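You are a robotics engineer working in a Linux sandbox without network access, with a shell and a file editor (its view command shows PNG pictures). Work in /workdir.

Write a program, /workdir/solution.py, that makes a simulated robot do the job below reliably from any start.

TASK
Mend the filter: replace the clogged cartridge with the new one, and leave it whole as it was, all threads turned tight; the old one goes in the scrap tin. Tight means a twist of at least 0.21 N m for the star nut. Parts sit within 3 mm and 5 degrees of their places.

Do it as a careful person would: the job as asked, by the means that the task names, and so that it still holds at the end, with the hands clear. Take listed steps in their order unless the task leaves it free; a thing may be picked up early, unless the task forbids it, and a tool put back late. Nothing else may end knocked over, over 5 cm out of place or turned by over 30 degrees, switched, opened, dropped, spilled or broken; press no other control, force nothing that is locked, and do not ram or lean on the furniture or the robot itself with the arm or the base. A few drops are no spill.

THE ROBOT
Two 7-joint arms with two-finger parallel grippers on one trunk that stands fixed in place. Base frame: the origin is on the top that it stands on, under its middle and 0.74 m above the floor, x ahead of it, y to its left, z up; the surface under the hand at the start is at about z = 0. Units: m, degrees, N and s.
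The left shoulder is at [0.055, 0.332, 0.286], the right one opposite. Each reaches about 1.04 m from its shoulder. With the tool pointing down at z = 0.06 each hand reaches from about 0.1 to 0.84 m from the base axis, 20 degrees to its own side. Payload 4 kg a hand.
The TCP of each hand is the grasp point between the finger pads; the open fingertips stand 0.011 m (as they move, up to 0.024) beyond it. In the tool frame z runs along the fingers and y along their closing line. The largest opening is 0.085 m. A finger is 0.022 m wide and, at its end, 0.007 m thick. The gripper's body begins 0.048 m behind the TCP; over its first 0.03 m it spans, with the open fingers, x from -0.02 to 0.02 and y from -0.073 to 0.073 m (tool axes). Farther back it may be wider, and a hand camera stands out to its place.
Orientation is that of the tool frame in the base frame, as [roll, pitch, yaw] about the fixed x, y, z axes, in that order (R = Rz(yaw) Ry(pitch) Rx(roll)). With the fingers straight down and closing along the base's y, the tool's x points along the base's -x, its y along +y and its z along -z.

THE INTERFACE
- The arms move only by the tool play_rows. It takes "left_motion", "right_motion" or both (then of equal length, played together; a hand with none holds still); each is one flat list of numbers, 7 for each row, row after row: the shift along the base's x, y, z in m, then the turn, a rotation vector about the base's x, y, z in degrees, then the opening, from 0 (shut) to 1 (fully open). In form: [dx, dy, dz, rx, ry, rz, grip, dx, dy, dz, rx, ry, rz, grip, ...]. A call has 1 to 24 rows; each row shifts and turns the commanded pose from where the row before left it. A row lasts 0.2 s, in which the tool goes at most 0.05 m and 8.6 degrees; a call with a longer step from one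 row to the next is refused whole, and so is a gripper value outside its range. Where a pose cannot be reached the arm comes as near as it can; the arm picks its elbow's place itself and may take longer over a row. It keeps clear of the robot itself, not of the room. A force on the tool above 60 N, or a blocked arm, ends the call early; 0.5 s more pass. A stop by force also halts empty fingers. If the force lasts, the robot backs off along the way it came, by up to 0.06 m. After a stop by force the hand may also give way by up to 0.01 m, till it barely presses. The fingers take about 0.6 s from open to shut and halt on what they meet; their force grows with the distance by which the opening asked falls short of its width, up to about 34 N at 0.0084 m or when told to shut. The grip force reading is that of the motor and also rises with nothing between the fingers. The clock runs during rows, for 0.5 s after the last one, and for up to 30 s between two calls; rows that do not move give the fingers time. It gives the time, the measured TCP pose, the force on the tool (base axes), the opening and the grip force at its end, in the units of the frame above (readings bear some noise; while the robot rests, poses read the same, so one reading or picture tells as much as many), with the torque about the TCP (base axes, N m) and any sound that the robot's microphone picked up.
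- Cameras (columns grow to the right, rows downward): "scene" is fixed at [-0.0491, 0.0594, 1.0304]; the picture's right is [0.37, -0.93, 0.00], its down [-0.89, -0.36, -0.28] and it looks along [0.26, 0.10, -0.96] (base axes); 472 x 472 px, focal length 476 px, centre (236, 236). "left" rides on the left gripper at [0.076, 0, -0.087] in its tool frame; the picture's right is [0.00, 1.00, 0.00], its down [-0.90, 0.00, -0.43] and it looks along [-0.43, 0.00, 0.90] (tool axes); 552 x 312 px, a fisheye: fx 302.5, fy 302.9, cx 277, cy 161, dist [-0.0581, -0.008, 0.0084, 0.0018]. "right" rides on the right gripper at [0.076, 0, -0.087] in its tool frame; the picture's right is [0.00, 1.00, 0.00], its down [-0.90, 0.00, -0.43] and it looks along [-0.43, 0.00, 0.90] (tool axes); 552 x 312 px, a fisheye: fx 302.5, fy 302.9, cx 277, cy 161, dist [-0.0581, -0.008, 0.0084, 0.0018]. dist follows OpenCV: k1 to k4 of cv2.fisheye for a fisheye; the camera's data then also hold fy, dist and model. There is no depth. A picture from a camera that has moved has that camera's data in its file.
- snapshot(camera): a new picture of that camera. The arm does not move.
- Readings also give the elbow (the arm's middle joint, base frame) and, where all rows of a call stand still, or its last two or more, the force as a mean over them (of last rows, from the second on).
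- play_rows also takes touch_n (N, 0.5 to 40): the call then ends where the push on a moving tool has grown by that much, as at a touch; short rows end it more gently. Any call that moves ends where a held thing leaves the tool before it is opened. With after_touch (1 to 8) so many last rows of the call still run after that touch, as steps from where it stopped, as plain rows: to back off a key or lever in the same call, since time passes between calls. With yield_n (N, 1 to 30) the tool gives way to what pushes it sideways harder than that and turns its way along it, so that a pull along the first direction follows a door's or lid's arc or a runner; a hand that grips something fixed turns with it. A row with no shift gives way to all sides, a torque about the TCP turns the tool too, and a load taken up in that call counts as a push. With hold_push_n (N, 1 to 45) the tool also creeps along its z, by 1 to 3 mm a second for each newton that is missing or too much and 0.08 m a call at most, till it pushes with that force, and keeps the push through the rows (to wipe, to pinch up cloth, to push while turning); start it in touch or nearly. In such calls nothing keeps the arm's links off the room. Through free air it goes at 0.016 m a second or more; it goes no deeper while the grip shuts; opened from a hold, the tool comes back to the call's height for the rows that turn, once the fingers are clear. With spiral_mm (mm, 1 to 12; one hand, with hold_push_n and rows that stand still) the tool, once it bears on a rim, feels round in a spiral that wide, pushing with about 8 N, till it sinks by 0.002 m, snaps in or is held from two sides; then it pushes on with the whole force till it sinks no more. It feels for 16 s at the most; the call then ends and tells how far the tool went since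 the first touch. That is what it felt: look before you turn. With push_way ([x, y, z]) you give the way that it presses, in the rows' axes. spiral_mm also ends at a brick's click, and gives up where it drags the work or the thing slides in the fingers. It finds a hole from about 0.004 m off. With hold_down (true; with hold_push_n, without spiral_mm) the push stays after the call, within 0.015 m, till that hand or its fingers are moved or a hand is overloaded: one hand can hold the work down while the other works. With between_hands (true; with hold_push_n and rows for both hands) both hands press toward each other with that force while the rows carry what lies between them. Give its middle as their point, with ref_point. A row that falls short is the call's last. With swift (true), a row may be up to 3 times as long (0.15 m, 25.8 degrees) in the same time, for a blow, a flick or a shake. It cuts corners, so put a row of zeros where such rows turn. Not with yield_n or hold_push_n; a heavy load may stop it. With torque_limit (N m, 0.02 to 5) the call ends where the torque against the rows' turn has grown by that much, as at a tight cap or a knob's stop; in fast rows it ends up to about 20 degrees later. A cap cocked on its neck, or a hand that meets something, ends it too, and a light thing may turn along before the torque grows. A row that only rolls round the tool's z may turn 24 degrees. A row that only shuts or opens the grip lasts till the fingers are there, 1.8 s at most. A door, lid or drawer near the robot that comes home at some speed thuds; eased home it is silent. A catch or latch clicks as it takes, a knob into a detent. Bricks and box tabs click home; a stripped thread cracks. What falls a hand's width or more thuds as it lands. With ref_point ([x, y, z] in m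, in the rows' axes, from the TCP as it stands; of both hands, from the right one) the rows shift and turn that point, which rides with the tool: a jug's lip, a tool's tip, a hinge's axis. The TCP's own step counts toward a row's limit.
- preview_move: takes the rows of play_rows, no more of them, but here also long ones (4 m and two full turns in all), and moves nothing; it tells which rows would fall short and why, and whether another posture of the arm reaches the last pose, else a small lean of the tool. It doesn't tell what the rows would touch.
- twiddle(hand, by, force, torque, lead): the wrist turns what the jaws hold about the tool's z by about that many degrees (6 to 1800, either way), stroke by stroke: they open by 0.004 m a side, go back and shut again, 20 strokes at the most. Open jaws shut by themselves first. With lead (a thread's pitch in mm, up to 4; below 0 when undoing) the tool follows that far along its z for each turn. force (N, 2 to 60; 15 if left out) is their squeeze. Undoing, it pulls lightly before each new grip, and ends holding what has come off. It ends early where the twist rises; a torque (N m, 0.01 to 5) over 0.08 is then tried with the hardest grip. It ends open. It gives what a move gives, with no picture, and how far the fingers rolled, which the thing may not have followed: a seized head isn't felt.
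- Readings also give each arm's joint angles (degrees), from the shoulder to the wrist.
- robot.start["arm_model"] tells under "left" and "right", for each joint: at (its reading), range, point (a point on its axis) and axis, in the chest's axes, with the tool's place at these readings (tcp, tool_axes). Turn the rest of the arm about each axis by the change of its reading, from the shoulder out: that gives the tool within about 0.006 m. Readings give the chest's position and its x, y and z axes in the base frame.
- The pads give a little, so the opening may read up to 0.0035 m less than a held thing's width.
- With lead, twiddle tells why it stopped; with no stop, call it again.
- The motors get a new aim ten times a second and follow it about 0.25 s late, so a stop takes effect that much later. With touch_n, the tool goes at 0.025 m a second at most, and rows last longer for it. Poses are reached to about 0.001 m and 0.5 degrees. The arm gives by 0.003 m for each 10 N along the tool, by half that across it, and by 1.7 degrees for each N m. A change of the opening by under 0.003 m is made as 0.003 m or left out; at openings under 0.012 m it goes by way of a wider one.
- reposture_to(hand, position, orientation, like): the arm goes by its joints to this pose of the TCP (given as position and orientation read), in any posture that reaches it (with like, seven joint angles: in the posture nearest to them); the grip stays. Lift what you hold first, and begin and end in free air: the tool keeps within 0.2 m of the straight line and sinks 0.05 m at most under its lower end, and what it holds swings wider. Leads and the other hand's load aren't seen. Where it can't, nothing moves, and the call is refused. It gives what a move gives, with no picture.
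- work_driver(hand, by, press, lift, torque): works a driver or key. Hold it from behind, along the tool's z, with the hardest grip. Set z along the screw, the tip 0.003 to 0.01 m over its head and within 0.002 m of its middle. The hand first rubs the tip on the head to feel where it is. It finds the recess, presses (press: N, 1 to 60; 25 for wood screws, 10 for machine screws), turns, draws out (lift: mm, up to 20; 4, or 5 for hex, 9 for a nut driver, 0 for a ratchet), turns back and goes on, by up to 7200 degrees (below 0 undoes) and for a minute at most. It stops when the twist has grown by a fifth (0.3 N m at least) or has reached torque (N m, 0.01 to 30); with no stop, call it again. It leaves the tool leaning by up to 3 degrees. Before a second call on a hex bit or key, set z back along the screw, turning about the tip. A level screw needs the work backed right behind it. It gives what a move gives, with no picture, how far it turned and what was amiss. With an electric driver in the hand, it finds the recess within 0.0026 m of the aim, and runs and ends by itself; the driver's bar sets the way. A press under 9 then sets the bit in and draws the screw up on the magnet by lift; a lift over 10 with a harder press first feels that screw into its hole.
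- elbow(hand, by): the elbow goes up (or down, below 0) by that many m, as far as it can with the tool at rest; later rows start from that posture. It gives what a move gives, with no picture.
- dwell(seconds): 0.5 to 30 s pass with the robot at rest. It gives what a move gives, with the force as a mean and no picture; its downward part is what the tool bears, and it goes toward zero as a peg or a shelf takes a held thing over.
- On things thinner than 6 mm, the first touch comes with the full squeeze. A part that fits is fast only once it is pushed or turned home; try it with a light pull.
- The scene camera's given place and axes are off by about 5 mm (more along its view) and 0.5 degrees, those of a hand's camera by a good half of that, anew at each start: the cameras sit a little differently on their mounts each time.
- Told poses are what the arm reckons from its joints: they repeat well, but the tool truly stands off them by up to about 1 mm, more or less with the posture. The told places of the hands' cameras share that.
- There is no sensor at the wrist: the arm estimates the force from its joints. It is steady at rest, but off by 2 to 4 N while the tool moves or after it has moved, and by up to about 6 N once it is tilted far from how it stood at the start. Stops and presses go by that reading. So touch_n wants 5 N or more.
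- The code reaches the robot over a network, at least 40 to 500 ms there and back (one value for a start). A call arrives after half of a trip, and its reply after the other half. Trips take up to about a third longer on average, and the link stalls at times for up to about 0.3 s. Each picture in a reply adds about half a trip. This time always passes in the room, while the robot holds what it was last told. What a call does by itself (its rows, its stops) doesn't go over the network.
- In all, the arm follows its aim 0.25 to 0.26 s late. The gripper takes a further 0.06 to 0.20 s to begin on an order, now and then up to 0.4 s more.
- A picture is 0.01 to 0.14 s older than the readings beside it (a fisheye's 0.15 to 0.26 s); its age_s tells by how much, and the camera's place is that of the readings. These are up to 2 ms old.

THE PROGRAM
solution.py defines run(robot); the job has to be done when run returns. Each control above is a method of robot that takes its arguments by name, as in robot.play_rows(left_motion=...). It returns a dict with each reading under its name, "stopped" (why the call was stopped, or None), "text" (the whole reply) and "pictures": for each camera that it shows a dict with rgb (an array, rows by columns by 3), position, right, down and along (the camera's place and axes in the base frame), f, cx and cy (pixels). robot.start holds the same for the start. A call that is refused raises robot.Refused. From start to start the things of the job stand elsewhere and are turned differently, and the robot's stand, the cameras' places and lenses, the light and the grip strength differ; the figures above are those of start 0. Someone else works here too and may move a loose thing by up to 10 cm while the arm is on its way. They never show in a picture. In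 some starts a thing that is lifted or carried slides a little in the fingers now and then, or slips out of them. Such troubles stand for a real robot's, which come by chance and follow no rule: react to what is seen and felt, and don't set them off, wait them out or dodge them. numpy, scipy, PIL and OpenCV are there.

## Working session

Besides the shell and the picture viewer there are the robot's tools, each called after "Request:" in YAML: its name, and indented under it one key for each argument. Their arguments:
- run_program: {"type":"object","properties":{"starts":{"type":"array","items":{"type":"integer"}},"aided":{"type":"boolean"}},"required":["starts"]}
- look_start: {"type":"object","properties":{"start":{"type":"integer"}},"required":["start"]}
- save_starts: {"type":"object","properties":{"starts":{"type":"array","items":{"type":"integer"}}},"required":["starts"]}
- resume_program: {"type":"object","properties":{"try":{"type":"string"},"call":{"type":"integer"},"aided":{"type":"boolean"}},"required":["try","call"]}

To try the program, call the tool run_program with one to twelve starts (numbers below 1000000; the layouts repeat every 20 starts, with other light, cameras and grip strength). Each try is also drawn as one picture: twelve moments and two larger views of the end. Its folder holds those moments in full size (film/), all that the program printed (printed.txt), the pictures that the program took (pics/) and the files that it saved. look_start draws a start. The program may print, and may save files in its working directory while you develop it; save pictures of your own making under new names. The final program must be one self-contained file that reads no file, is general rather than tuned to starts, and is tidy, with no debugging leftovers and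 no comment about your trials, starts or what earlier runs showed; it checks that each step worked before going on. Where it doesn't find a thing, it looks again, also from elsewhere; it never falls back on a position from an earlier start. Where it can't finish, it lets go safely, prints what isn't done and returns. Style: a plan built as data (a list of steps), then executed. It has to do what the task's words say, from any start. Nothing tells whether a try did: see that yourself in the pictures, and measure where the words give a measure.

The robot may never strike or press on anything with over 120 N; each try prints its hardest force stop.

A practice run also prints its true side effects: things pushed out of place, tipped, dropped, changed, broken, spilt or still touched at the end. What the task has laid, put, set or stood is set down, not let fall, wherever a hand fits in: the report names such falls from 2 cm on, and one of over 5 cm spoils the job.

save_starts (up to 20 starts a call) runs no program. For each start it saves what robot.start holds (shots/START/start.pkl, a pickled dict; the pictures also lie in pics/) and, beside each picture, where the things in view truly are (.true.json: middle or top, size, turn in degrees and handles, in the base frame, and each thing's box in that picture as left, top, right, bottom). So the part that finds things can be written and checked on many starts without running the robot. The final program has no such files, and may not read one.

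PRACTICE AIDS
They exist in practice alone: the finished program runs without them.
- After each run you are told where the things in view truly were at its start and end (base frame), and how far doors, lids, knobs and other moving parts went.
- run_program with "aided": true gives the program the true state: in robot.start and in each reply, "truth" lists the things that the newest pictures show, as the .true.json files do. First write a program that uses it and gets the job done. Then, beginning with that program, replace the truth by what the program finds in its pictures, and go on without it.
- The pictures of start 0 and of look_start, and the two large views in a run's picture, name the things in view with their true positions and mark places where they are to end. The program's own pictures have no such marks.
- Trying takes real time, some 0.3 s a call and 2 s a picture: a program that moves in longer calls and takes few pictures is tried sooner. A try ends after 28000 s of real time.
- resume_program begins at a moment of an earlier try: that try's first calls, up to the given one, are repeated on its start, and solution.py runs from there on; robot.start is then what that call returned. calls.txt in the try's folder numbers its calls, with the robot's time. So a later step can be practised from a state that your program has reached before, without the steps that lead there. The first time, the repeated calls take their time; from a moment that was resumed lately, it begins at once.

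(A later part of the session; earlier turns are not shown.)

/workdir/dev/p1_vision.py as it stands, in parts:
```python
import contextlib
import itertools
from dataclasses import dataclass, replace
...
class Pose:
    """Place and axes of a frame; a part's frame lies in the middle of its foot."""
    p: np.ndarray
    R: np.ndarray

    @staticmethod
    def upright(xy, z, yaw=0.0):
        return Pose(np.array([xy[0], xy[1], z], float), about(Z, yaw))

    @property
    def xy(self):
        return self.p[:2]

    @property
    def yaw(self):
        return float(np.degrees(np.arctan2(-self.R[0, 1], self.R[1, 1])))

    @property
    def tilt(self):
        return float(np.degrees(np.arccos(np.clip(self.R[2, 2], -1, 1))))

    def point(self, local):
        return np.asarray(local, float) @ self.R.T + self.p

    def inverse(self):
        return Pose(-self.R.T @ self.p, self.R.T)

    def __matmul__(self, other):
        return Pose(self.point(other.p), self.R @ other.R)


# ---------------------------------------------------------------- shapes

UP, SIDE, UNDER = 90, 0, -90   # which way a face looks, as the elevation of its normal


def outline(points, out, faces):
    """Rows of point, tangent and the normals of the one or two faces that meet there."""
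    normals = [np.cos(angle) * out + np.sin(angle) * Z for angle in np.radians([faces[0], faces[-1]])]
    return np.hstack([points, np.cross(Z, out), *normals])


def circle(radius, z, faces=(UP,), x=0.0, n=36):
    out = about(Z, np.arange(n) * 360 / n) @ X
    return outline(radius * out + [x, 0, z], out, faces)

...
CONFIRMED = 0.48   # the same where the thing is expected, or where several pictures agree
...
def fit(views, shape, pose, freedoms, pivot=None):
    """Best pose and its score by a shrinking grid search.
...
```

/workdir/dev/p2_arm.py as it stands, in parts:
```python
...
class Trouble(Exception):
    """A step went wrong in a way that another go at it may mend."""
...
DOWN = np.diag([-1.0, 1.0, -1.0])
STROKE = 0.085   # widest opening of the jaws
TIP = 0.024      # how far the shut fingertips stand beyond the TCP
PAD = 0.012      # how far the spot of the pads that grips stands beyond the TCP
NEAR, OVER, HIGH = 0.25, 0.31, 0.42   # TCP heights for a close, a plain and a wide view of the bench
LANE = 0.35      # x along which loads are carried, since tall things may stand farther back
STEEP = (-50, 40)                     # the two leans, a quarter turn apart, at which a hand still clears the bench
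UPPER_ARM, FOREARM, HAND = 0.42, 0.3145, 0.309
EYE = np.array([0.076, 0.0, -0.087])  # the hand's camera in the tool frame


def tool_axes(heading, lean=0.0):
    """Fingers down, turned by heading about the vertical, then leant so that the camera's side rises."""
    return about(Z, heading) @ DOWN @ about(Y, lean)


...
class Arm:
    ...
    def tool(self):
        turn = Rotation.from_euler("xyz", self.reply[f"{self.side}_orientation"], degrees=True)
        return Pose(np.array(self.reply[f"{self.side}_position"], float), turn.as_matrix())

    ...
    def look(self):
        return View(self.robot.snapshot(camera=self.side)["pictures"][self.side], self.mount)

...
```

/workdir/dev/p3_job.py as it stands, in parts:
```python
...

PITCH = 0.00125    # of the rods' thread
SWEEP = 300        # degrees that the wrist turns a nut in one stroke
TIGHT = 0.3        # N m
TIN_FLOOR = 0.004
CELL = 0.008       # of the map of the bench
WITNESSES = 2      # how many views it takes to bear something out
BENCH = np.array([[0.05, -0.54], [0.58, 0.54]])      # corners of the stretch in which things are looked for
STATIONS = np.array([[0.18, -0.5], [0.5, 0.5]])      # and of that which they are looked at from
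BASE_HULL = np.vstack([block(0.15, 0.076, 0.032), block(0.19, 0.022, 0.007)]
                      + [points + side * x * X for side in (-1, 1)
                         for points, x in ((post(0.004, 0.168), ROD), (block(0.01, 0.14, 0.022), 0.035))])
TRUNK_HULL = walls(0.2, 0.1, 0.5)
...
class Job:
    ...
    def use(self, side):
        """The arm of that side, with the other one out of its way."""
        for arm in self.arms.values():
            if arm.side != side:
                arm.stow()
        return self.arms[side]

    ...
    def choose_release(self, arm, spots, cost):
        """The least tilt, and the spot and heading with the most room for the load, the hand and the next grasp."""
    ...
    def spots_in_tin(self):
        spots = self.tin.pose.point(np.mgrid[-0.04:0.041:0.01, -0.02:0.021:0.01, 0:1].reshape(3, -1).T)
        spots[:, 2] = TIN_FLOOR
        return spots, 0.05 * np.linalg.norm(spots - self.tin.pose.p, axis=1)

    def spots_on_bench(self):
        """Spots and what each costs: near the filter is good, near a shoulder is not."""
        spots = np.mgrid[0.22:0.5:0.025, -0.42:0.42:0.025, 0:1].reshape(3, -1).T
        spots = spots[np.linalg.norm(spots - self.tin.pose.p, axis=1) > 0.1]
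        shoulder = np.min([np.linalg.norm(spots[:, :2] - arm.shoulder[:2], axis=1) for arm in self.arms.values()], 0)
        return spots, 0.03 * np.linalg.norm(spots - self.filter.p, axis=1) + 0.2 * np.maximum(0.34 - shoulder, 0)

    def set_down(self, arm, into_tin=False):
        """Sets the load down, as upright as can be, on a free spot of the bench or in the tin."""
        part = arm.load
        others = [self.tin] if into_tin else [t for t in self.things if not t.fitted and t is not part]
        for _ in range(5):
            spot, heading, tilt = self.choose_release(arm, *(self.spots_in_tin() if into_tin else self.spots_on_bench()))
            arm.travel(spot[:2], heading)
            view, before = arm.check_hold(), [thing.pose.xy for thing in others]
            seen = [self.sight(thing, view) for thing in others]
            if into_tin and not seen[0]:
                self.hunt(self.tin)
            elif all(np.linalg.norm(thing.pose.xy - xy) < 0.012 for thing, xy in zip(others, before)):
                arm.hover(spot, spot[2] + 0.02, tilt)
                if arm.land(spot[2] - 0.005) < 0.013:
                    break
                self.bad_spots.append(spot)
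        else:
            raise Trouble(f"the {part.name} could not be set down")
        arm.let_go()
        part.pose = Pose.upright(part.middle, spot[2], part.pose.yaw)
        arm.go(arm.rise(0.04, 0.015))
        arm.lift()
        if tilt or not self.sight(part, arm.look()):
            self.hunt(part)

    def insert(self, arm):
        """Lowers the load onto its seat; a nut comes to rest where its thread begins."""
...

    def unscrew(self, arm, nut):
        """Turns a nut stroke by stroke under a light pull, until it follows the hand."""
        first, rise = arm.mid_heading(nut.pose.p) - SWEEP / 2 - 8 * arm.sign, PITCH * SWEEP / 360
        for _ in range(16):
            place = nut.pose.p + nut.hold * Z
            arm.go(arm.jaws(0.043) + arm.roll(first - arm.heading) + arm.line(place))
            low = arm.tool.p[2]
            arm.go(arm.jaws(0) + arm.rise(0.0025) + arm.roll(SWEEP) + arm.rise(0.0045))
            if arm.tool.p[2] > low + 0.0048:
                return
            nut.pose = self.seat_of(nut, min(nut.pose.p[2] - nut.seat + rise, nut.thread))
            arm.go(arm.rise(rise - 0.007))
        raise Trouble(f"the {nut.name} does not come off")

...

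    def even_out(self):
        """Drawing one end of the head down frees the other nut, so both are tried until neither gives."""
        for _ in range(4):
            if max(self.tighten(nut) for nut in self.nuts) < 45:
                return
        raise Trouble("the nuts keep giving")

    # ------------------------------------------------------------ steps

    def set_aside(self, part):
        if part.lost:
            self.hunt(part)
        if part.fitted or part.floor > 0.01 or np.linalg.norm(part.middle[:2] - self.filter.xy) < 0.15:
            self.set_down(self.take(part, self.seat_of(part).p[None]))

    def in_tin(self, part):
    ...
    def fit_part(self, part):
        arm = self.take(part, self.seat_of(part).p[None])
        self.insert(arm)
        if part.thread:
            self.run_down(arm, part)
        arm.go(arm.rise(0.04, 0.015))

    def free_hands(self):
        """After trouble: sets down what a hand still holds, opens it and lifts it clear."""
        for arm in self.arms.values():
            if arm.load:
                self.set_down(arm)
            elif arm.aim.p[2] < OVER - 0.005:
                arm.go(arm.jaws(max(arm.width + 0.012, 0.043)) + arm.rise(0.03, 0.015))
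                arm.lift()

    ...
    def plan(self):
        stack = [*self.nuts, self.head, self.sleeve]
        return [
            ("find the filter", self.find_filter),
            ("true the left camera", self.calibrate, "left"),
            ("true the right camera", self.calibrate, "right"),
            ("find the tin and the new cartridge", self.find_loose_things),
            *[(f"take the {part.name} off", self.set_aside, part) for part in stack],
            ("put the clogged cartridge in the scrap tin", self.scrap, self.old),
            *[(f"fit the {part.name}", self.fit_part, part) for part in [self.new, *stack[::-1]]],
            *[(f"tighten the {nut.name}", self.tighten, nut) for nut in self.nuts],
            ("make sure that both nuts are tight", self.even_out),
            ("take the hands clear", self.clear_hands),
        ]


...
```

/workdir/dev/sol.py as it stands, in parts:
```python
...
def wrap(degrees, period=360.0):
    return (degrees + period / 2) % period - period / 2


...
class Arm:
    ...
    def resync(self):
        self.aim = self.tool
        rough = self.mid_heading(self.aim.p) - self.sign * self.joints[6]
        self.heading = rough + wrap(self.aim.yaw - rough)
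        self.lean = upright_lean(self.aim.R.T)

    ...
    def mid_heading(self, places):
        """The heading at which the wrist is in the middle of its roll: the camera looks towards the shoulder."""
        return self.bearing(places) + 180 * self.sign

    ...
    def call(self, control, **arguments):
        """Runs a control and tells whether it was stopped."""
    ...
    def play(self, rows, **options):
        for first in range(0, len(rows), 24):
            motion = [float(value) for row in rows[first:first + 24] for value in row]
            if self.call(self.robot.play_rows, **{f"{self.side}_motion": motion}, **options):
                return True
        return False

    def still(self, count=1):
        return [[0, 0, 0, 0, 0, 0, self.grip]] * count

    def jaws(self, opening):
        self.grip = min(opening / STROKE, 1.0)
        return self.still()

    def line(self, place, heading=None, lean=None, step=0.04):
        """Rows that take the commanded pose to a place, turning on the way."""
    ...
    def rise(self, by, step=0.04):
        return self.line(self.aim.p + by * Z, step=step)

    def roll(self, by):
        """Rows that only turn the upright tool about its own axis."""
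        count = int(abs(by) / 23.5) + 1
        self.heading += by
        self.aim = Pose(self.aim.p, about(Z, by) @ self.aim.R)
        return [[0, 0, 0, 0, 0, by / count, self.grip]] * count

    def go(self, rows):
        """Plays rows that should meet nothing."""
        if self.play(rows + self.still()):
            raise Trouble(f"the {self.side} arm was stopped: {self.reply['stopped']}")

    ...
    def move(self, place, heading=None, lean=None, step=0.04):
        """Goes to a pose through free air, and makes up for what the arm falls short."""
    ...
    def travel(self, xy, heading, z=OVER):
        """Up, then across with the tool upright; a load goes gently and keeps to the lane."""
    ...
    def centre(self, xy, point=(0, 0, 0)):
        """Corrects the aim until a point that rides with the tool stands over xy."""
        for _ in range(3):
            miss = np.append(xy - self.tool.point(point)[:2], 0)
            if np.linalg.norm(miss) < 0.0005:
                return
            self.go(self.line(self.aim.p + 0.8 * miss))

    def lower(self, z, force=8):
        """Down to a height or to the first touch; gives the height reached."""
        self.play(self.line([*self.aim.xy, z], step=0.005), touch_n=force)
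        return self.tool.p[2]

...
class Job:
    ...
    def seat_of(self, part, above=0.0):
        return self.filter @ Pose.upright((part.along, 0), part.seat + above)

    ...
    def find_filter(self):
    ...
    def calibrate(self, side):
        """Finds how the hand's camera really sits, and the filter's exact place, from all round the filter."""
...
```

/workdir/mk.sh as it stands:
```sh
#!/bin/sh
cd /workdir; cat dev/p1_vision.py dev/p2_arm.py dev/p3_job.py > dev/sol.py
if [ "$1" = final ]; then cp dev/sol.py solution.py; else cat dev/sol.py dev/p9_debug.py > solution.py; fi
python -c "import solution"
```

```bash
cd /workdir; for s in 1 2 3; do echo == $s; cut -c1-330 runs/028_start$s/twist.txt | grep -v -e '^left_' -e '^chest' -e '^right_[jeop]'; done
```

```text
== 1
long dwell [-0.01, -0.02, -0.02, -0.01, -0.02, -0.01, -0.02, -0.01] short [-0.02, -0.02, -0.01, -0.01, -0.01, -0.02, -0.02, -0.01]
still rows [-0.01, -0.01, -0.01, -0.01, -0.02, -0.02, -0.02, -0.02]
twiddle 720 {'torque': 0.3, 'lead': 1.25} 2.0 2 the twist at the wrist rose to the torque asked for []
time_s: 182.8
right_contact_force: [-0.2, 1.0, 0.1]
right_mean force: [-0.23, 1.04, 0.12]
right_ft_torque: [-0.03, 0.01, -0.11]
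right_width: 0.0443
right_finger_force: 0.0
fingers rolled: 2.0
strokes: 2
stopped: the twist at the wrist rose to the torque asked for
undone by 200
twiddle 720 {'torque': 0.3, 'lead': 1.25} 193.0 3 the twist at the wrist rose to the torque asked for []
twiddle 720 {'torque': 0.3, 'lead': 1.25} 0.0 2 the twist at the wrist rose to the torque asked for []
twiddle 720 {'torque': 0.3, 'lead': 1.25} 1.0 2 the twist at the wrist rose to the torque asked for []
twiddle 720 {'torque': 0.4, 'lead': 1.25} 2.0 2 the twist at the wrist rose to the torque asked for []
twiddle 720 {'torque': 0.4, 'lead': 1.25} 263.0 7 the twist at the wrist rose to the torque asked for []
twiddle 720 {'torque': 0.5, 'lead': 1.25} 17.0 2 the twist at the wrist rose to the torque asked for []
twiddle 720 {'torque': 0.5, 'lead': 1.25} 333.0 7 the grip shut on nothing []
twiddle 720 {'torque': 0.6, 'lead': 1.25} 0.0 0 the jaws are shut, and hold nothing []
twiddle 720 {'torque': 0.7, 'lead': 1.25} 0.0 0 the jaws are shut, and hold nothing []
twiddle 720 {'torque': 0.8, 'lead': 1.25} 0.0 0 the jaws are shut, and hold nothing []
twiddle 720 {'torque': 1.0, 'lead': 1.25} 0.0 0 the jaws are shut, and hold nothing []
open -0.07 sd 0.00 lag -0.1 w 0.0432
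shut -0.05 sd 0.13 lag -0.0 w 0.0299
-3 0.03 sd 0.12 lag -0.1 w 0.0295 []
-6 -0.07 sd 0.13 lag -0.3 w 0.0295 []
-12 0.06 sd 0.10 lag -0.3 w 0.0295 []
-18 0.06 sd 0.10 lag -0.4 w 0.0295 []
-30 -0.03 sd 0.12 lag -0.0 w 0.0295 []
-42 -0.00 sd 0.01 lag -0.0 w 0.0295 []
-60 -0.23 sd 0.01 lag -0.3 w 0.0295 []
-80 -0.05 sd 0.01 lag -0.1 w 0.0295 []
-100 -0.05 sd 0.01 lag -0.1 w 0.0295 []
-90 -0.09 sd 0.01 lag 0.2 w 0.0295 []
-80 -0.03 sd 0.01 lag 0.4 w 0.0295 []
-60 -0.07 sd 0.05 lag 0.5 w 0.0295 []
-40 -0.13 sd 0.08 lag 0.2 w 0.0295 []
-20 -0.04 sd 0.07 lag 0.4 w 0.0295 []
-10 0.04 sd 0.13 lag 0.2 w 0.0295 []
0 0.07 sd 0.19 lag 0.6 w 0.0295 []
10 -0.03 sd 0.16 lag 0.6 w 0.0299 []
20 -0.25 sd 0.16 lag 0.5 w 0.0295 []
30 0.09 sd 0.22 lag 0.8 w 0.0295 []
40 0.16 sd 0.12 lag 0.4 w 0.0299 []
50 -0.04 sd 0.15 lag 0.3 w 0.0295 []
60 0.02 sd 0.12 lag 0.5 w 0.0299 []
70 0.15 sd 0.17 lag 0.6 w 0.0295 []
80 0.22 sd 0.16 lag 0.4 w 0.0299 []
90 -0.25 sd 0.19 lag 0.1 w 0.0295 []
100 0.03 sd 0.16 lag 0.6 w 0.0295 []
110 -0.16 sd 0.20 lag 0.3 w 0.0299 []
120 0.20 sd 0.14 lag 0.8 w 0.0295 []
130 -0.02 sd 0.14 lag 0.4 w 0.0299 []
140 -0.05 sd 0.09 lag 0.6 w 0.0292 []
150 0.03 sd 0.08 lag 0.5 w 0.0299 []
160 -0.06 sd 0.05 lag 0.5 w 0.0295 []
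open -0.03 sd 0.00 lag 0.1 w 0.0504
== 2
long dwell [0.09, 0.1, 0.1, 0.1, 0.1, 0.1, 0.09, 0.09] short [0.09, 0.1, 0.09, 0.1, 0.1, 0.1, 0.1, 0.09]
still rows [0.09, 0.09, 0.08, 0.09, 0.08, 0.09, 0.1, 0.09]
twiddle 720 {'torque': 0.3, 'lead': 1.25} 1.0 2 the twist at the wrist rose to the torque asked for []
time_s: 174.4
right_contact_force: [-1.6, 0.2, -2.5]
right_mean force: [-1.59, 0.12, -2.44]
right_ft_torque: [-0.15, -0.37, 0.18]
right_width: 0.0445
right_finger_force: 0.1
fingers rolled: 1.0
strokes: 2
stopped: the twist at the wrist rose to the torque asked for
undone by 200
twiddle 720 {'torque': 0.3, 'lead': 1.25} 172.0 3 the twist at the wrist rose to the torque asked for []
twiddle 720 {'torque': 0.3, 'lead': 1.25} 1.0 2 the twist at the wrist rose to the torque asked for []
twiddle 720 {'torque': 0.3, 'lead': 1.25} 0.0 2 the twist at the wrist rose to the torque asked for []
twiddle 720 {'torque': 0.4, 'lead': 1.25} 1.0 2 the twist at the wrist rose to the torque asked for []
twiddle 720 {'torque': 0.4, 'lead': 1.25} 1.0 2 the twist at the wrist rose to the torque asked for []
twiddle 720 {'torque': 0.5, 'lead': 1.25} 61.0 3 the twist at the wrist rose to the torque asked for []
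twiddle 720 {'torque': 0.5, 'lead': 1.25} 281.0 5 the twist at the wrist rose to the torque asked for []
twiddle 720 {'torque': 0.6, 'lead': 1.25} 601.0 5 None []
twiddle 720 {'torque': 0.7, 'lead': 1.25} 48.0 2 the twist at the wrist rose to the torque asked for []
twiddle 720 {'torque': 0.8, 'lead': 1.25} 382.0 8 the twist at the wrist rose to the torque asked for []
twiddle 720 {'torque': 1.0, 'lead': 1.25} 316.0 5 it turns too hard, or the strokes slip, at about 0.71 N m []
open 0.06 sd 0.00 lag -0.0 w 0.0428
shut 0.12 sd 0.17 lag 0.1 w 0.0300
-3 0.14 sd 0.16 lag -0.2 w 0.0297 []
-6 0.15 sd 0.16 lag -0.4 w 0.0297 []
-12 0.05 sd 0.17 lag -0.4 w 0.0291 []
-18 0.07 sd 0.13 lag -0.3 w 0.0291 []
-30 0.01 sd 0.10 lag -0.1 w 0.0291 []
-42 0.09 sd 0.09 lag -0.2 w 0.0291 []
-60 0.03 sd 0.02 lag -0.2 w 0.0291 []
-80 -0.07 sd 0.01 lag 0.1 w 0.0291 []
-100 -0.08 sd 0.03 lag -0.0 w 0.0291 []
-90 -0.04 sd 0.02 lag 0.1 w 0.0291 []
-80 0.05 sd 0.01 lag 0.2 w 0.0297 []
-60 0.10 sd 0.04 lag 0.4 w 0.0297 []
-40 -0.01 sd 0.09 lag 0.4 w 0.0297 []
-20 0.15 sd 0.12 lag 0.6 w 0.0297 []
-10 0.13 sd 0.16 lag 0.5 w 0.0297 []
0 0.12 sd 0.16 lag 0.5 w 0.0297 []
10 -0.07 sd 0.12 lag 0.4 w 0.0300 []
20 0.18 sd 0.13 lag 0.7 w 0.0297 []
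30 0.08 sd 0.16 lag 0.7 w 0.0300 []
40 -0.09 sd 0.17 lag 0.4 w 0.0300 []
50 0.17 sd 0.12 lag 0.5 w 0.0297 []
60 0.12 sd 0.20 lag 0.1 w 0.0300 []
70 0.19 sd 0.16 lag 0.5 w 0.0297 []
80 0.05 sd 0.16 lag 0.6 w 0.0300 []
90 -0.15 sd 0.15 lag 0.4 w 0.0297 []
100 0.24 sd 0.08 lag 0.6 w 0.0300 []
110 -0.01 sd 0.08 lag 0.5 w 0.0297 []
120 0.25 sd 0.02 lag 0.6 w 0.0297 []
130 -0.00 sd 0.04 lag 0.5 w 0.0300 []
140 0.01 sd 0.11 lag 0.4 w 0.0297 []
150 0.01 sd 0.12 lag 0.6 w 0.0300 []
160 0.01 sd 0.10 lag 0.5 w 0.0297 []
open -0.07 sd 0.01 lag 0.1 w 0.0504
== 3
long dwell [-0.08, -0.09, -0.09, -0.09, -0.08, -0.08, -0.08, -0.08] short [-0.08, -0.08, -0.08, -0.08, -0.09, -0.08, -0.09, -0.08]
still rows [-0.07, -0.07, -0.07, -0.07, -0.09, -0.08, -0.08, -0.09]
twiddle 720 {'torque': 0.3, 'lead': 1.25} 251.0 5 the twist at the wrist rose to the torque asked for []
time_s: 222.6
right_contact_force: [0.2, -1.6, -0.2]
right_mean force: [0.37, -1.68, -0.22]
right_ft_torque: [0.23, 0.04, -0.06]
right_width: 0.0445
right_finger_force: 0.0
fingers rolled: 251.0
strokes: 5
stopped: the twist at the wrist rose to the torque asked for
undone by 200
twiddle 720 {'torque': 0.3, 'lead': 1.25} 128.0 4 the twist at the wrist rose to the torque asked for []
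twiddle 720 {'torque': 0.3, 'lead': 1.25} 62.0 4 the twist at the wrist rose to the torque asked for []
twiddle 720 {'torque': 0.3, 'lead': 1.25} 1.0 2 the twist at the wrist rose to the torque asked for []
twiddle 720 {'torque': 0.4, 'lead': 1.25} 57.0 2 the twist at the wrist rose to the torque asked for []
twiddle 720 {'torque': 0.4, 'lead': 1.25} 1.0 2 the twist at the wrist rose to the torque asked for []
twiddle 720 {'torque': 0.5, 'lead': 1.25} 409.0 8 None []
twiddle 720 {'torque': 0.5, 'lead': 1.25} 22.0 2 the twist at the wrist rose to the torque asked for []
twiddle 720 {'torque': 0.6, 'lead': 1.25} 329.0 8 the twist at the wrist rose to the torque asked for []
twiddle 720 {'torque': 0.7, 'lead': 1.25} 286.0 5 the twist at the wrist rose to the torque asked for []
twiddle 720 {'torque': 0.8, 'lead': 1.25} 353.0 7 the twist at the wrist rose to the torque asked for []
twiddle 720 {'torque': 1.0, 'lead': 1.25} 720.0 6 None []
open -0.04 sd 0.01 lag -0.3 w 0.0436
shut -0.03 sd 0.17 lag -0.3 w 0.0301
-3 -0.15 sd 0.12 lag -0.3 w 0.0301 []
-6 -0.17 sd 0.10 lag -0.6 w 0.0295 []
-12 -0.20 sd 0.13 lag -0.4 w 0.0295 []
-18 -0.18 sd 0.16 lag -0.5 w 0.0295 []
-30 -0.11 sd 0.02 lag -0.3 w 0.0295 []
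-42 -0.18 sd 0.02 lag -0.5 w 0.0295 []
-60 -0.19 sd 0.02 lag -0.3 w 0.0295 []
-80 -0.04 sd 0.02 lag -0.2 w 0.0295 []
-100 -0.04 sd 0.01 lag -0.2 w 0.0295 []
-90 -0.10 sd 0.01 lag -0.2 w 0.0295 []
-80 -0.11 sd 0.01 lag 0.2 w 0.0295 []
-60 -0.12 sd 0.01 lag 0.1 w 0.0295 []
-40 -0.14 sd 0.05 lag -0.1 w 0.0295 []
-20 -0.09 sd 0.14 lag -0.0 w 0.0295 []
-10 -0.27 sd 0.13 lag 0.1 w 0.0295 []
0 -0.13 sd 0.17 lag 0.1 w 0.0295 []
10 -0.15 sd 0.15 lag 0.4 w 0.0292 []
20 -0.04 sd 0.19 lag 0.3 w 0.0295 []
30 0.05 sd 0.16 lag 0.4 w 0.0295 []
40 -0.10 sd 0.20 lag 0.1 w 0.0301 []
50 -0.03 sd 0.17 lag 0.5 w 0.0295 []
60 -0.31 sd 0.19 lag 0.1 w 0.0301 []
70 -0.06 sd 0.15 lag 0.6 w 0.0292 []
80 -0.08 sd 0.12 lag 0.2 w 0.0301 []
90 -0.28 sd 0.13 lag -0.0 w 0.0295 []
100 0.03 sd 0.05 lag 0.5 w 0.0301 []
110 -0.23 sd 0.07 lag 0.2 w 0.0295 []
120 0.11 sd 0.09 lag 0.5 w 0.0295 []
130 -0.21 sd 0.07 lag 0.1 w 0.0301 []
140 -0.15 sd 0.09 lag 0.4 w 0.0295 []
150 -0.22 sd 0.13 lag 0.1 w 0.0301 []
160 -0.09 sd 0.17 lag 0.4 w 0.0295 []
open -0.17 sd 0.01 lag -0.0 w 0.0504
```

```bash
cd /workdir; cat > dev/t7.py <<'E'


# ways to tighten, judged by the nut's true angle against the one it came with
def run(robot):
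    F=open('twist.txt','w'); j=Job(robot); rng=np.random.default_rng(int(abs(robot.start['right_position'][0])*1e4))
    def w(*a): print(*a,file=F,flush=True)
    j.find_filter(); j.calibrate('right'); a=j.arms['right']
    def place(nut): return j.seat_of(nut).p+(nut.hold+0.001)*Z
    def goto(nut,off=0):
        p=place(nut); a.travel(p[:2],a.mid_heading(p)+off); a.go(a.jaws(0.043)); a.move(p+0.03*Z); a.centre(p[:2]); a.lower(p[2],10)
    def snd(): return [a.reply[x] for x in a.reply if 'sound' in x and a.reply[x]]
    def yaw(nut):
        T=[t for t in robot.snapshot(camera='right')['truth'] if t['name']=='star nut']
        t=min(T,key=lambda t:np.linalg.norm(np.array(t['centre'][:2])-j.seat_of(nut).xy)); return t['yaw']
    def tw(t,force=20):
        a.call(robot.twiddle,hand='right',by=720,force=force,torque=t,lead=1.25); a.resync()
        return a.reply.get('fingers rolled'),(a.reply['stopped'] or '-')[-14:],*snd()
    def stroke(by,lim=None):
        first=a.mid_heading(a.aim.p)-np.sign(by)*min(abs(by),300)/2+8
        a.go(a.jaws(0.043)+a.roll(first-a.heading)+a.line(place(nut)))
        s=a.play(a.jaws(0)+a.roll(by)+a.still(),**({'torque_limit':lim} if lim else {})); r=(round(first-a.heading),int(s),*snd()); a.go(a.jaws(0.043)); return r
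    def home(): a.go(a.roll(a.mid_heading(a.aim.p)+20-a.heading)+a.line(place(nut),lean=0))
    M={'tw.3':lambda:tw(.3),'tw.45':lambda:tw(.45),'tw.6':lambda:tw(.6),'roll':lambda:stroke(-300),'roll.6':lambda:stroke(-300,.6)}
    for nut in j.nuts:
        goto(nut,20); y0=yaw(nut); w(nut.name,y0)
        for m in list(M)+['tw.3','tw.45','tw.6','roll']:
            stroke(float(rng.uniform(110,170))); out=[round(wrap(y0-yaw(nut)))]
            for k in range(2):
                home(); out+=[M[m]()]; out+=[round(wrap(y0-yaw(nut)))]
            w(m,out)
        a.go(a.jaws(0.05)); a.go(a.rise(0.04))
E
cat dev/sol.py dev/t7.py > solution.py; python -c "import solution"
```

```text
(no output)
```

Request:
run_program:
  starts: [1,3,4,5]
  aided: true

```text
start 1: the program ran to its end; ended at 1102 s after 255 calls; force stops 0; side effects: none; picture: runs/029_start1/film.png
truly, at the start (base frame, m): new cartridge middle [0.236, -0.272, 0.049], turned 19.0 degrees; clear sleeve middle [0.36, 0.0, 0.087], turned -90.0 degrees; filter head middle [0.36, 0.0, 0.155], turned -90.0 degrees; star nut middle [0.36, 0.058, 0.163], turned -90.0 degrees; star nut middle [0.36, -0.058, 0.163], turned -90.0 degrees; clogged cartridge middle [0.36, 0.0, 0.087], turned -90.0 degrees; flt scrap top [0.287, 0.247, 0.004], turned -60.0 degrees; wine filter leaflet middle [0.579, 0.065, 0.133], turned -84.0 degrees; scrap tin middle [0.287, 0.247, 0.02], turned -60.0 degrees
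truly, at the end (base frame, m): new cartridge middle [0.236, -0.272, 0.049], turned 19.0 degrees; clear sleeve middle [0.36, 0.0, 0.087], turned -90.0 degrees; filter head middle [0.36, 0.0, 0.155], turned -90.0 degrees; star nut middle [0.36, 0.058, 0.163], turned -99.0 degrees; star nut middle [0.36, -0.058, 0.163], turned -119.0 degrees; clogged cartridge middle [0.36, 0.0, 0.087], turned -90.0 degrees; flt scrap top [0.287, 0.247, 0.004], turned -60.0 degrees; wine filter leaflet middle [0.579, 0.065, 0.133], turned -84.0 degrees; scrap tin middle [0.287, 0.247, 0.02], turned -60.0 degrees

start 3: the program ran to its end; ended at 1366 s after 254 calls; force stops 0; side effects: none; picture: runs/029_start3/film.png
truly, at the start (base frame, m): new cartridge middle [0.205, -0.194, 0.049], turned 177.0 degrees; clear sleeve middle [0.31, -0.1, 0.087], turned -90.0 degrees; filter head middle [0.31, -0.1, 0.155], turned -90.0 degrees; star nut middle [0.31, -0.042, 0.163], turned -90.0 degrees; star nut middle [0.31, -0.158, 0.163], turned -90.0 degrees; clogged cartridge middle [0.31, -0.1, 0.087], turned -90.0 degrees; flt scrap top [0.209, 0.218, 0.004], turned -87.0 degrees; wine filter leaflet middle [0.53, -0.091, 0.133], turned -78.0 degrees
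truly, at the end (base frame, m): new cartridge middle [0.205, -0.194, 0.049], turned 177.0 degrees; clear sleeve middle [0.31, -0.1, 0.087], turned -90.0 degrees; filter head middle [0.31, -0.1, 0.155], turned -91.0 degrees; star nut middle [0.31, -0.042, 0.163], turned -106.0 degrees; star nut middle [0.31, -0.158, 0.163], turned -121.0 degrees; clogged cartridge middle [0.31, -0.1, 0.087], turned -90.0 degrees; flt scrap top [0.209, 0.218, 0.004], turned -87.0 degrees; wine filter leaflet middle [0.53, -0.091, 0.133], turned -78.0 degrees; scrap tin middle [0.209, 0.218, 0.02], turned -87.0 degrees

start 4: the program ran to its end; ended at 1074 s after 253 calls; force stops 0; side effects: none; picture: runs/029_start4/film.png
truly, at the start (base frame, m): new cartridge middle [0.453, 0.032, 0.049], turned 68.0 degrees; clear sleeve middle [0.36, -0.05, 0.087], turned -90.0 degrees; filter head middle [0.36, -0.05, 0.155], turned -90.0 degrees; star nut middle [0.36, 0.008, 0.163], turned -90.0 degrees; star nut middle [0.36, -0.108, 0.163], turned -90.0 degrees; clogged cartridge middle [0.36, -0.05, 0.087], turned -90.0 degrees; flt scrap top [0.261, 0.27, 0.004], turned -60.0 degrees; wine filter leaflet middle [0.614, -0.068, 0.133], turned -88.0 degrees; scrap tin middle [0.261, 0.27, 0.02], turned -60.0 degrees
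truly, at the end (base frame, m): new cartridge middle [0.453, 0.032, 0.049], turned 68.0 degrees; clear sleeve middle [0.36, -0.05, 0.087], turned -90.0 degrees; filter head middle [0.36, -0.05, 0.155], turned -91.0 degrees; star nut middle [0.36, 0.008, 0.163], turned -101.0 degrees; star nut middle [0.36, -0.108, 0.163], turned -123.0 degrees; clogged cartridge middle [0.36, -0.05, 0.087], turned -90.0 degrees; flt scrap top [0.261, 0.27, 0.004], turned -60.0 degrees; wine filter leaflet middle [0.614, -0.068, 0.133], turned -88.0 degrees; scrap tin middle [0.261, 0.27, 0.02], turned -60.0 degrees

start 5: the program ran to its end; ended at 1001 s after 254 calls; force stops 0; side effects: none; picture: runs/029_start5/film.png
truly, at the start (base frame, m): new cartridge middle [0.37, -0.118, 0.049], turned 159.0 degrees; clear sleeve middle [0.36, 0.1, 0.087], turned -90.0 degrees; filter head middle [0.36, 0.1, 0.155], turned -90.0 degrees; star nut middle [0.36, 0.158, 0.163], turned -90.0 degrees; star nut middle [0.36, 0.042, 0.163], turned -90.0 degrees; clogged cartridge middle [0.36, 0.1, 0.087], turned -90.0 degrees; flt scrap top [0.29, 0.448, 0.004], turned -101.0 degrees; wine filter leaflet middle [0.586, 0.195, 0.133], turned -83.0 degrees
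truly, at the end (base frame, m): new cartridge middle [0.37, -0.118, 0.049], turned 159.0 degrees; clear sleeve middle [0.36, 0.1, 0.087], turned -90.0 degrees; filter head middle [0.36, 0.1, 0.155], turned -90.0 degrees; star nut middle [0.36, 0.158, 0.163], turned -106.0 degrees; star nut middle [0.36, 0.042, 0.163], turned -116.0 degrees; clogged cartridge middle [0.36, 0.1, 0.087], turned -90.0 degrees; flt scrap top [0.29, 0.448, 0.004], turned -101.0 degrees; wine filter leaflet middle [0.586, 0.195, 0.133], turned -83.0 degrees; scrap tin middle [0.29, 0.448, 0.02], turned -101.0 degrees
```

```bash
cd /workdir; for s in 1 3 4 5; do echo == $s; cut -c1-200 runs/029_start$s/twist.txt ; done
```

```text
== 1
right star nut -90.0
tw.3 [-164, (150.0, 'rque asked for'), 13, (10.0, 'rque asked for'), 23]
tw.45 [-113, (180.0, 'about 0.43 N m'), 26, (240.0, 'rque asked for'), 29]
tw.6 [-113, (209.0, 'rque asked for'), 26, (312.0, 'rque asked for'), 30]
roll [-113, (300, 0), 27, (300, 0), 30]
roll.6 [-111, (172, 1), 24, (39, 1), 25]
tw.3 [-72, (73.0, 'rque asked for'), 18, (1.0, 'rque asked for'), 22]
tw.45 [-103, (99.0, 'rque asked for'), 23, (433.0, 'rque asked for'), 29]
tw.6 [-80, (164.0, 'about 0.53 N m'), 23, (263.0, 'rque asked for'), 26]
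roll [-73, (300, 0), 28, (300, 0), 30]
left star nut -90.0
tw.3 [-132, (96.0, 'rque asked for'), -6, (19.0, 'rque asked for'), 7]
tw.45 [-155, (119.0, 'rque asked for'), 3, (341.0, 'rque asked for'), 16]
tw.6 [-83, (512.0, 'rque asked for'), 16, (288.0, 'rque asked for'), 20]
roll [-88, (300, 0), 16, (300, 0), 18]
roll.6 [-125, (171, 1), 13, (269, 1), 16]
tw.3 [-87, (72.0, 'rque asked for'), -5, (1.0, 'rque asked for'), -6]
tw.45 [-150, (123.0, 'rque asked for'), 3, (21.0, 'rque asked for'), 12]
tw.6 [-120, (106.0, 'rque asked for'), 4, (262.0, 'about 0.56 N m'), 9]
roll [-116, (300, 0), 8, (300, 0), 9]
== 3
right star nut -90.0
tw.3 [-155, (147.0, 'rque asked for'), 11, (60.0, 'rque asked for'), 25]
tw.45 [-84, (299.0, 'rque asked for'), 26, (1.0, 'rque asked for'), 25]
tw.6 [-99, (202.0, 'rque asked for'), 22, (607.0, '-'), 31]
roll [-65, (300, 0), 27, (300, 0), 29]
roll.6 [-94, (166, 1), 25, (76, 1), 26]
tw.3 [-90, (240.0, 'rque asked for'), 26, (1.0, 'rque asked for'), 26]
tw.45 [-89, (108.0, 'rque asked for'), 20, (341.0, 'rque asked for'), 29]
tw.6 [-100, (434.0, 'about 0.56 N m'), 29, (35.0, 'rque asked for'), 30]
roll [-132, (300, 0), 27, (300, 0), 32]
left star nut -90.0
tw.3 [-131, (95.0, 'rque asked for'), -14, (1.0, 'rque asked for'), 2]
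tw.45 [-141, (121.0, 'rque asked for'), 4, (543.0, 'rque asked for'), 18]
tw.6 [-91, (407.0, 'rque asked for'), 15, (563.0, 'rque asked for'), 20]
roll [-50, (300, 0), 15, (300, 0), 16]
roll.6 [-106, (300, 0), 15, (16, 1), 4]
tw.3 [-139, (87.0, 'rque asked for'), -10, (172.0, 'rque asked for'), 13]
tw.45 [-98, (63.0, 'rque asked for'), 1, (283.0, '-'), 9]
tw.6 [-79, (476.0, 'rque asked for'), 10, (431.0, 'rque asked for'), 15]
roll [14, (300, 0), 15, (300, 0), 16]
== 4
right star nut -90.0
tw.3 [-164, (166.0, 'rque asked for'), 9, (26.0, 'rque asked for'), 22]
tw.45 [-135, (142.0, 'rque asked for'), 20, (1.0, 'rque asked for'), 21]
tw.6 [-119, (129.0, 'rque asked for'), 23, (367.0, 'rque asked for'), 28]
roll [-87, (300, 0), 27, (300, 0), 30]
roll.6 [-74, (300, 0), 26, (56, 1), 26]
tw.3 [-101, (95.0, 'rque asked for'), 9, (181.0, 'rque asked for'), 19]
tw.45 [-97, (94.0, 'rque asked for'), 18, (238.0, 'rque asked for'), 27]
tw.6 [-94, (435.0, 'rque asked for'), 30, (170.0, 'rque asked for'), 32]
roll [-66, (300, 0), 26, (300, 0), 33]
left star nut -90.0
tw.3 [-145, (88.0, 'rque asked for'), -15, (2.0, 'rque asked for'), -11]
tw.45 [-133, (89.0, 'rque asked for'), 5, (1.0, 'rque asked for'), 6]
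tw.6 [-103, (253.0, 'rque asked for'), 14, (422.0, 'rque asked for'), 18]
roll [-111, (300, 0), 13, (300, 0), 18]
roll.6 [-126, (208, 1), 11, (76, 1), 13]
tw.3 [-115, (95.0, 'rque asked for'), 1, (0.0, 'rque asked for'), -3]
tw.45 [-122, (106.0, 'rque asked for'), -1, (1.0, 'rque asked for'), -7]
tw.6 [-140, (112.0, 'rque asked for'), 4, (253.0, 'rque asked for'), 8]
roll [-105, (300, 0), 8, (300, 0), 11]
== 5
right star nut -90.0
tw.3 [-122, (120.0, 'rque asked for'), 12, (1.0, 'rque asked for'), 8]
tw.45 [-130, (143.0, 'rque asked for'), 22, (15.0, 'rque asked for'), 21]
tw.6 [-124, (467.0, 'rque asked for'), 27, (195.0, 'rque asked for'), 30]
roll [-91, (300, 0), 25, (300, 0), 27]
roll.6 [-93, (180, 1), 24, (93, 1), 25]
tw.3 [-125, (120.0, 'rque asked for'), 11, (2.0, 'rque asked for'), 9]
tw.45 [-110, (131.0, 'rque asked for'), 22, (659.0, '-'), 31]
tw.6 [-55, (71.0, 'rque asked for'), 22, (247.0, 'rque asked for'), 27]
roll [-128, (300, 0), 25, (300, 0), 26]
left star nut -90.0
tw.3 [-155, (122.0, 'rque asked for'), -3, (0.0, 'rque asked for'), 0]
tw.45 [-127, (128.0, 'rque asked for'), 10, (227.0, 'rque asked for'), 15]
tw.6 [-90, (243.0, 'rque asked for'), 14, (51.0, 'rque asked for'), 15]
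roll [-136, (300, 0), 14, (300, 0), 15]
roll.6 [-92, (300, 0), 14, (22, 1), 14]
tw.3 [-133, (91.0, 'rque asked for'), -6, (36.0, 'rque asked for'), 11]
tw.45 [-114, (194.0, 'rque asked for'), 14, (42.0, 'rque asked for'), 14]
tw.6 [-130, (108.0, 'about 0.52 N m'), 11, (243.0, 'rque asked for'), 15]
roll [-94, (300, 0), 14, (300, 0), 16]
```

```bash
cd /workdir; cat dev/ed.py; for p in 1_vision 2_arm 3_job; do cp dev/p$p.py dev/v3_p$p.py; done
cat > tmp/e1.py <<'E'
import sys; sys.path.insert(0,'dev')
import re
def rd(f): return open(f).read()
def sub(f,a,b):
    s=rd(f); assert s.count(a)==1,(f,a,s.count(a)); open(f,'w').write(s.replace(a,b))
def between(f,a,b,new):
    s=rd(f); i=s.index(a); k=s.index(b,i); open(f,'w').write(s[:i]+new+s[k:])
J='dev/p3_job.py'; A='dev/p2_arm.py'; V='dev/p1_vision.py'
between(J,'    def unscrew(self, arm, nut):','    # ------------------------------------------------------------ steps','''    @staticmethod
    def wind_back(arm, nut, sweep):
        """Opens the jaws round a nut and turns the wrist back to where a stroke of that sweep begins."""
        first = arm.mid_heading(nut.pose.p) - sweep / 2 - 8 * arm.sign
        arm.go(arm.jaws(CLEAR) + arm.roll(first - arm.heading) + arm.line(nut.pose.p + nut.hold * Z))

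    def unscrew(self, arm, nut):
        """Turns a nut stroke by stroke under a light pull, until it follows the hand."""
        for _ in range(16):
            self.wind_back(arm, nut, SWEEP)
            low = arm.tool.p[2]
            arm.go(arm.jaws(0) + arm.rise(0.0025) + arm.roll(SWEEP) + arm.rise(0.0045))
            if arm.tool.p[2] > low + 0.0048:
                return
            nut.pose = self.seat_of(nut, min(nut.pose.p[2] - nut.seat + ADVANCE, nut.thread))
            arm.go(arm.rise(ADVANCE - 0.007))
        raise Trouble(f"the {nut.name} does not come off")

    def run_down(self, arm, nut):
        """Turns a nut most of the way down its thread under a light push."""
        arm.go(arm.line(arm.aim.p + 0.003 * Z, lean=0))
        while nut.pose.p[2] - ADVANCE > nut.seat:
            self.wind_back(arm, nut, -SWEEP)
            if arm.play(arm.jaws(0) + arm.rise(-0.002) + arm.roll(-SWEEP), torque_limit=0.45):
                break
            nut.pose = Pose(nut.pose.p - ADVANCE * Z, nut.pose.R)
        arm.go(arm.jaws(CLEAR))

    def twiddle_home(self, arm):
        """Turns what stands between the jaws; tells whether it came to take the torque."""
        for _ in range(4):
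            stopped = arm.call(self.robot.twiddle, hand=arm.side, by=720, force=20, torque=SNUG, lead=PITCH * 1000)
            arm.resync()
            if stopped and "torque asked" in arm.reply["stopped"]:
                return True
        return False

    def pull_up(self, arm, nut):
        """A stroke with the full grip: the pads slip at about 0.5 N m, which is tight and spares the thread."""
        arm.go(arm.line(nut.pose.p + nut.hold * Z, lean=0))
        self.wind_back(arm, nut, -SWEEP)
        arm.go(arm.jaws(0) + arm.roll(-SWEEP))
        if abs(arm.width - nut.width) > 0.004:
            raise Trouble(f"the fingers lost the {nut.name}")

    def tighten(self, nut, firmly):
        """Turns a nut snug, or tight, and sees that it sits on the head; one that jams or spins is fitted anew."""
        arm, nut.pose = self.use("right"), self.seat_of(nut, 0.001)
        place = nut.pose.p + nut.hold * Z
        arm.travel(place[:2], arm.mid_heading(place) + 20)
        arm.go(arm.jaws(CLEAR))
        arm.move(place + 0.03 * Z)
        arm.centre(place[:2])
        arm.lower(place[2], 10)
        snug = self.twiddle_home(arm)
        if snug and firmly:
            self.pull_up(arm, nut)
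        arm.go(arm.jaws(nut.opening))
        nut.pose, score = fit([arm.look()], nut.shape, self.seat_of(nut, 0.003), [("shift", Z, 0.008, 0.001)])
        arm.go(arm.rise(0.04))
        nut.lost = score < CONFIRMED
        if not snug or nut.lost or nut.pose.p[2] > nut.seat + 0.0035:
            self.fit_part(nut)
            raise Trouble(f"the {nut.name} did not come tight on the head")

''')
sub(J,'''            *[(f"tighten the {nut.name}", self.tighten, nut) for nut in self.nuts],
            ("make sure that both nuts are tight", self.even_out),
''','''            *[(f"turn the {nut.name} snug", self.tighten, nut, False) for nut in self.nuts],
            *[(f"turn the {nut.name} tight", self.tighten, nut, True) for nut in self.nuts],
''')
between(J,'PITCH = 0.00125','BASE_HULL =','''PITCH = 0.00125    # of the rods' thread
SWEEP = 300        # degrees that the wrist turns a nut in one stroke
ADVANCE = PITCH * SWEEP / 360
CLEAR = 0.043      # opening at which the jaws turn freely round a nut
SNUG = 0.3         # N m
TIN_FLOOR = 0.004
CELL = 0.008       # of the map of the bench
WITNESSES = 2      # how many views it takes to bear something out
BENCH = np.array([[0.05, -0.54], [0.58, 0.54]])   # corners of the stretch in which things are looked for
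STATIONS = np.array([[0.18, -0.5], [0.5, 0.5]])   # and of that which they are looked at from
''')
sub(J,'arm.jaws(max(arm.width + 0.012, 0.043))','arm.jaws(max(arm.width + 0.012, CLEAR))')
sub(J,'''            spot, heading, tilt = self.choose_release(arm, *(self.spots_in_tin() if into_tin else self.spots_on_bench()))
''','''            spots, cost = self.spots_in_tin() if into_tin else self.spots_on_bench()
            spot, heading, tilt = self.choose_release(arm, spots, cost)
''')
between(A,'STROKE = 0.085','\n\ndef tool_axes','''STROKE = 0.085   # widest opening of the jaws
TIP = 0.024      # how far the shut fingertips stand beyond the TCP
PAD = 0.012      # how far the spot of the pads that grips stands beyond the TCP
LANE = 0.35      # x along which loads are carried, since tall things may stand farther back
NEAR, OVER, HIGH = 0.25, 0.31, 0.42    # TCP heights for a close, a plain and a wide view of the bench
STEEP = (-50, 40)                      # the two leans, a quarter turn apart, at which a hand still clears the bench
EYE = np.array([0.076, 0.0, -0.087])   # the hand's camera in the tool frame
UPPER_ARM, FOREARM, HAND = 0.42, 0.3145, 0.309
''')
sub(V,'import contextlib\n','''"""Mends the filter: takes it apart, scraps the clogged cartridge, fits the new one and closes it tight.

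Things are found by fitting their outlines to the pictures of the hands' cameras. Job.plan lists the steps;
run works through them and has another go at a step that raises Trouble.
"""
import contextlib
''')
E
python tmp/e1.py; ./mk.sh final; awk 'length>120{print FILENAME": "FNR": "length}' solution.py; python -m pyflakes solution.py 2>&1 | head
```

```text
def sub(path, pairs):
    s=open(path).read()
    for a,b in pairs:
        assert s.count(a)==1,(path,a[:70],s.count(a))
        s=s.replace(a,b)
    open(path,'w').write(s)
def between(path,first,last,new):
    s=open(path).read(); a=s.index(first); b=s.index(last,a); open(path,'w').write(s[:a]+new+s[b:])
python3.13: No module named pyflakes
```

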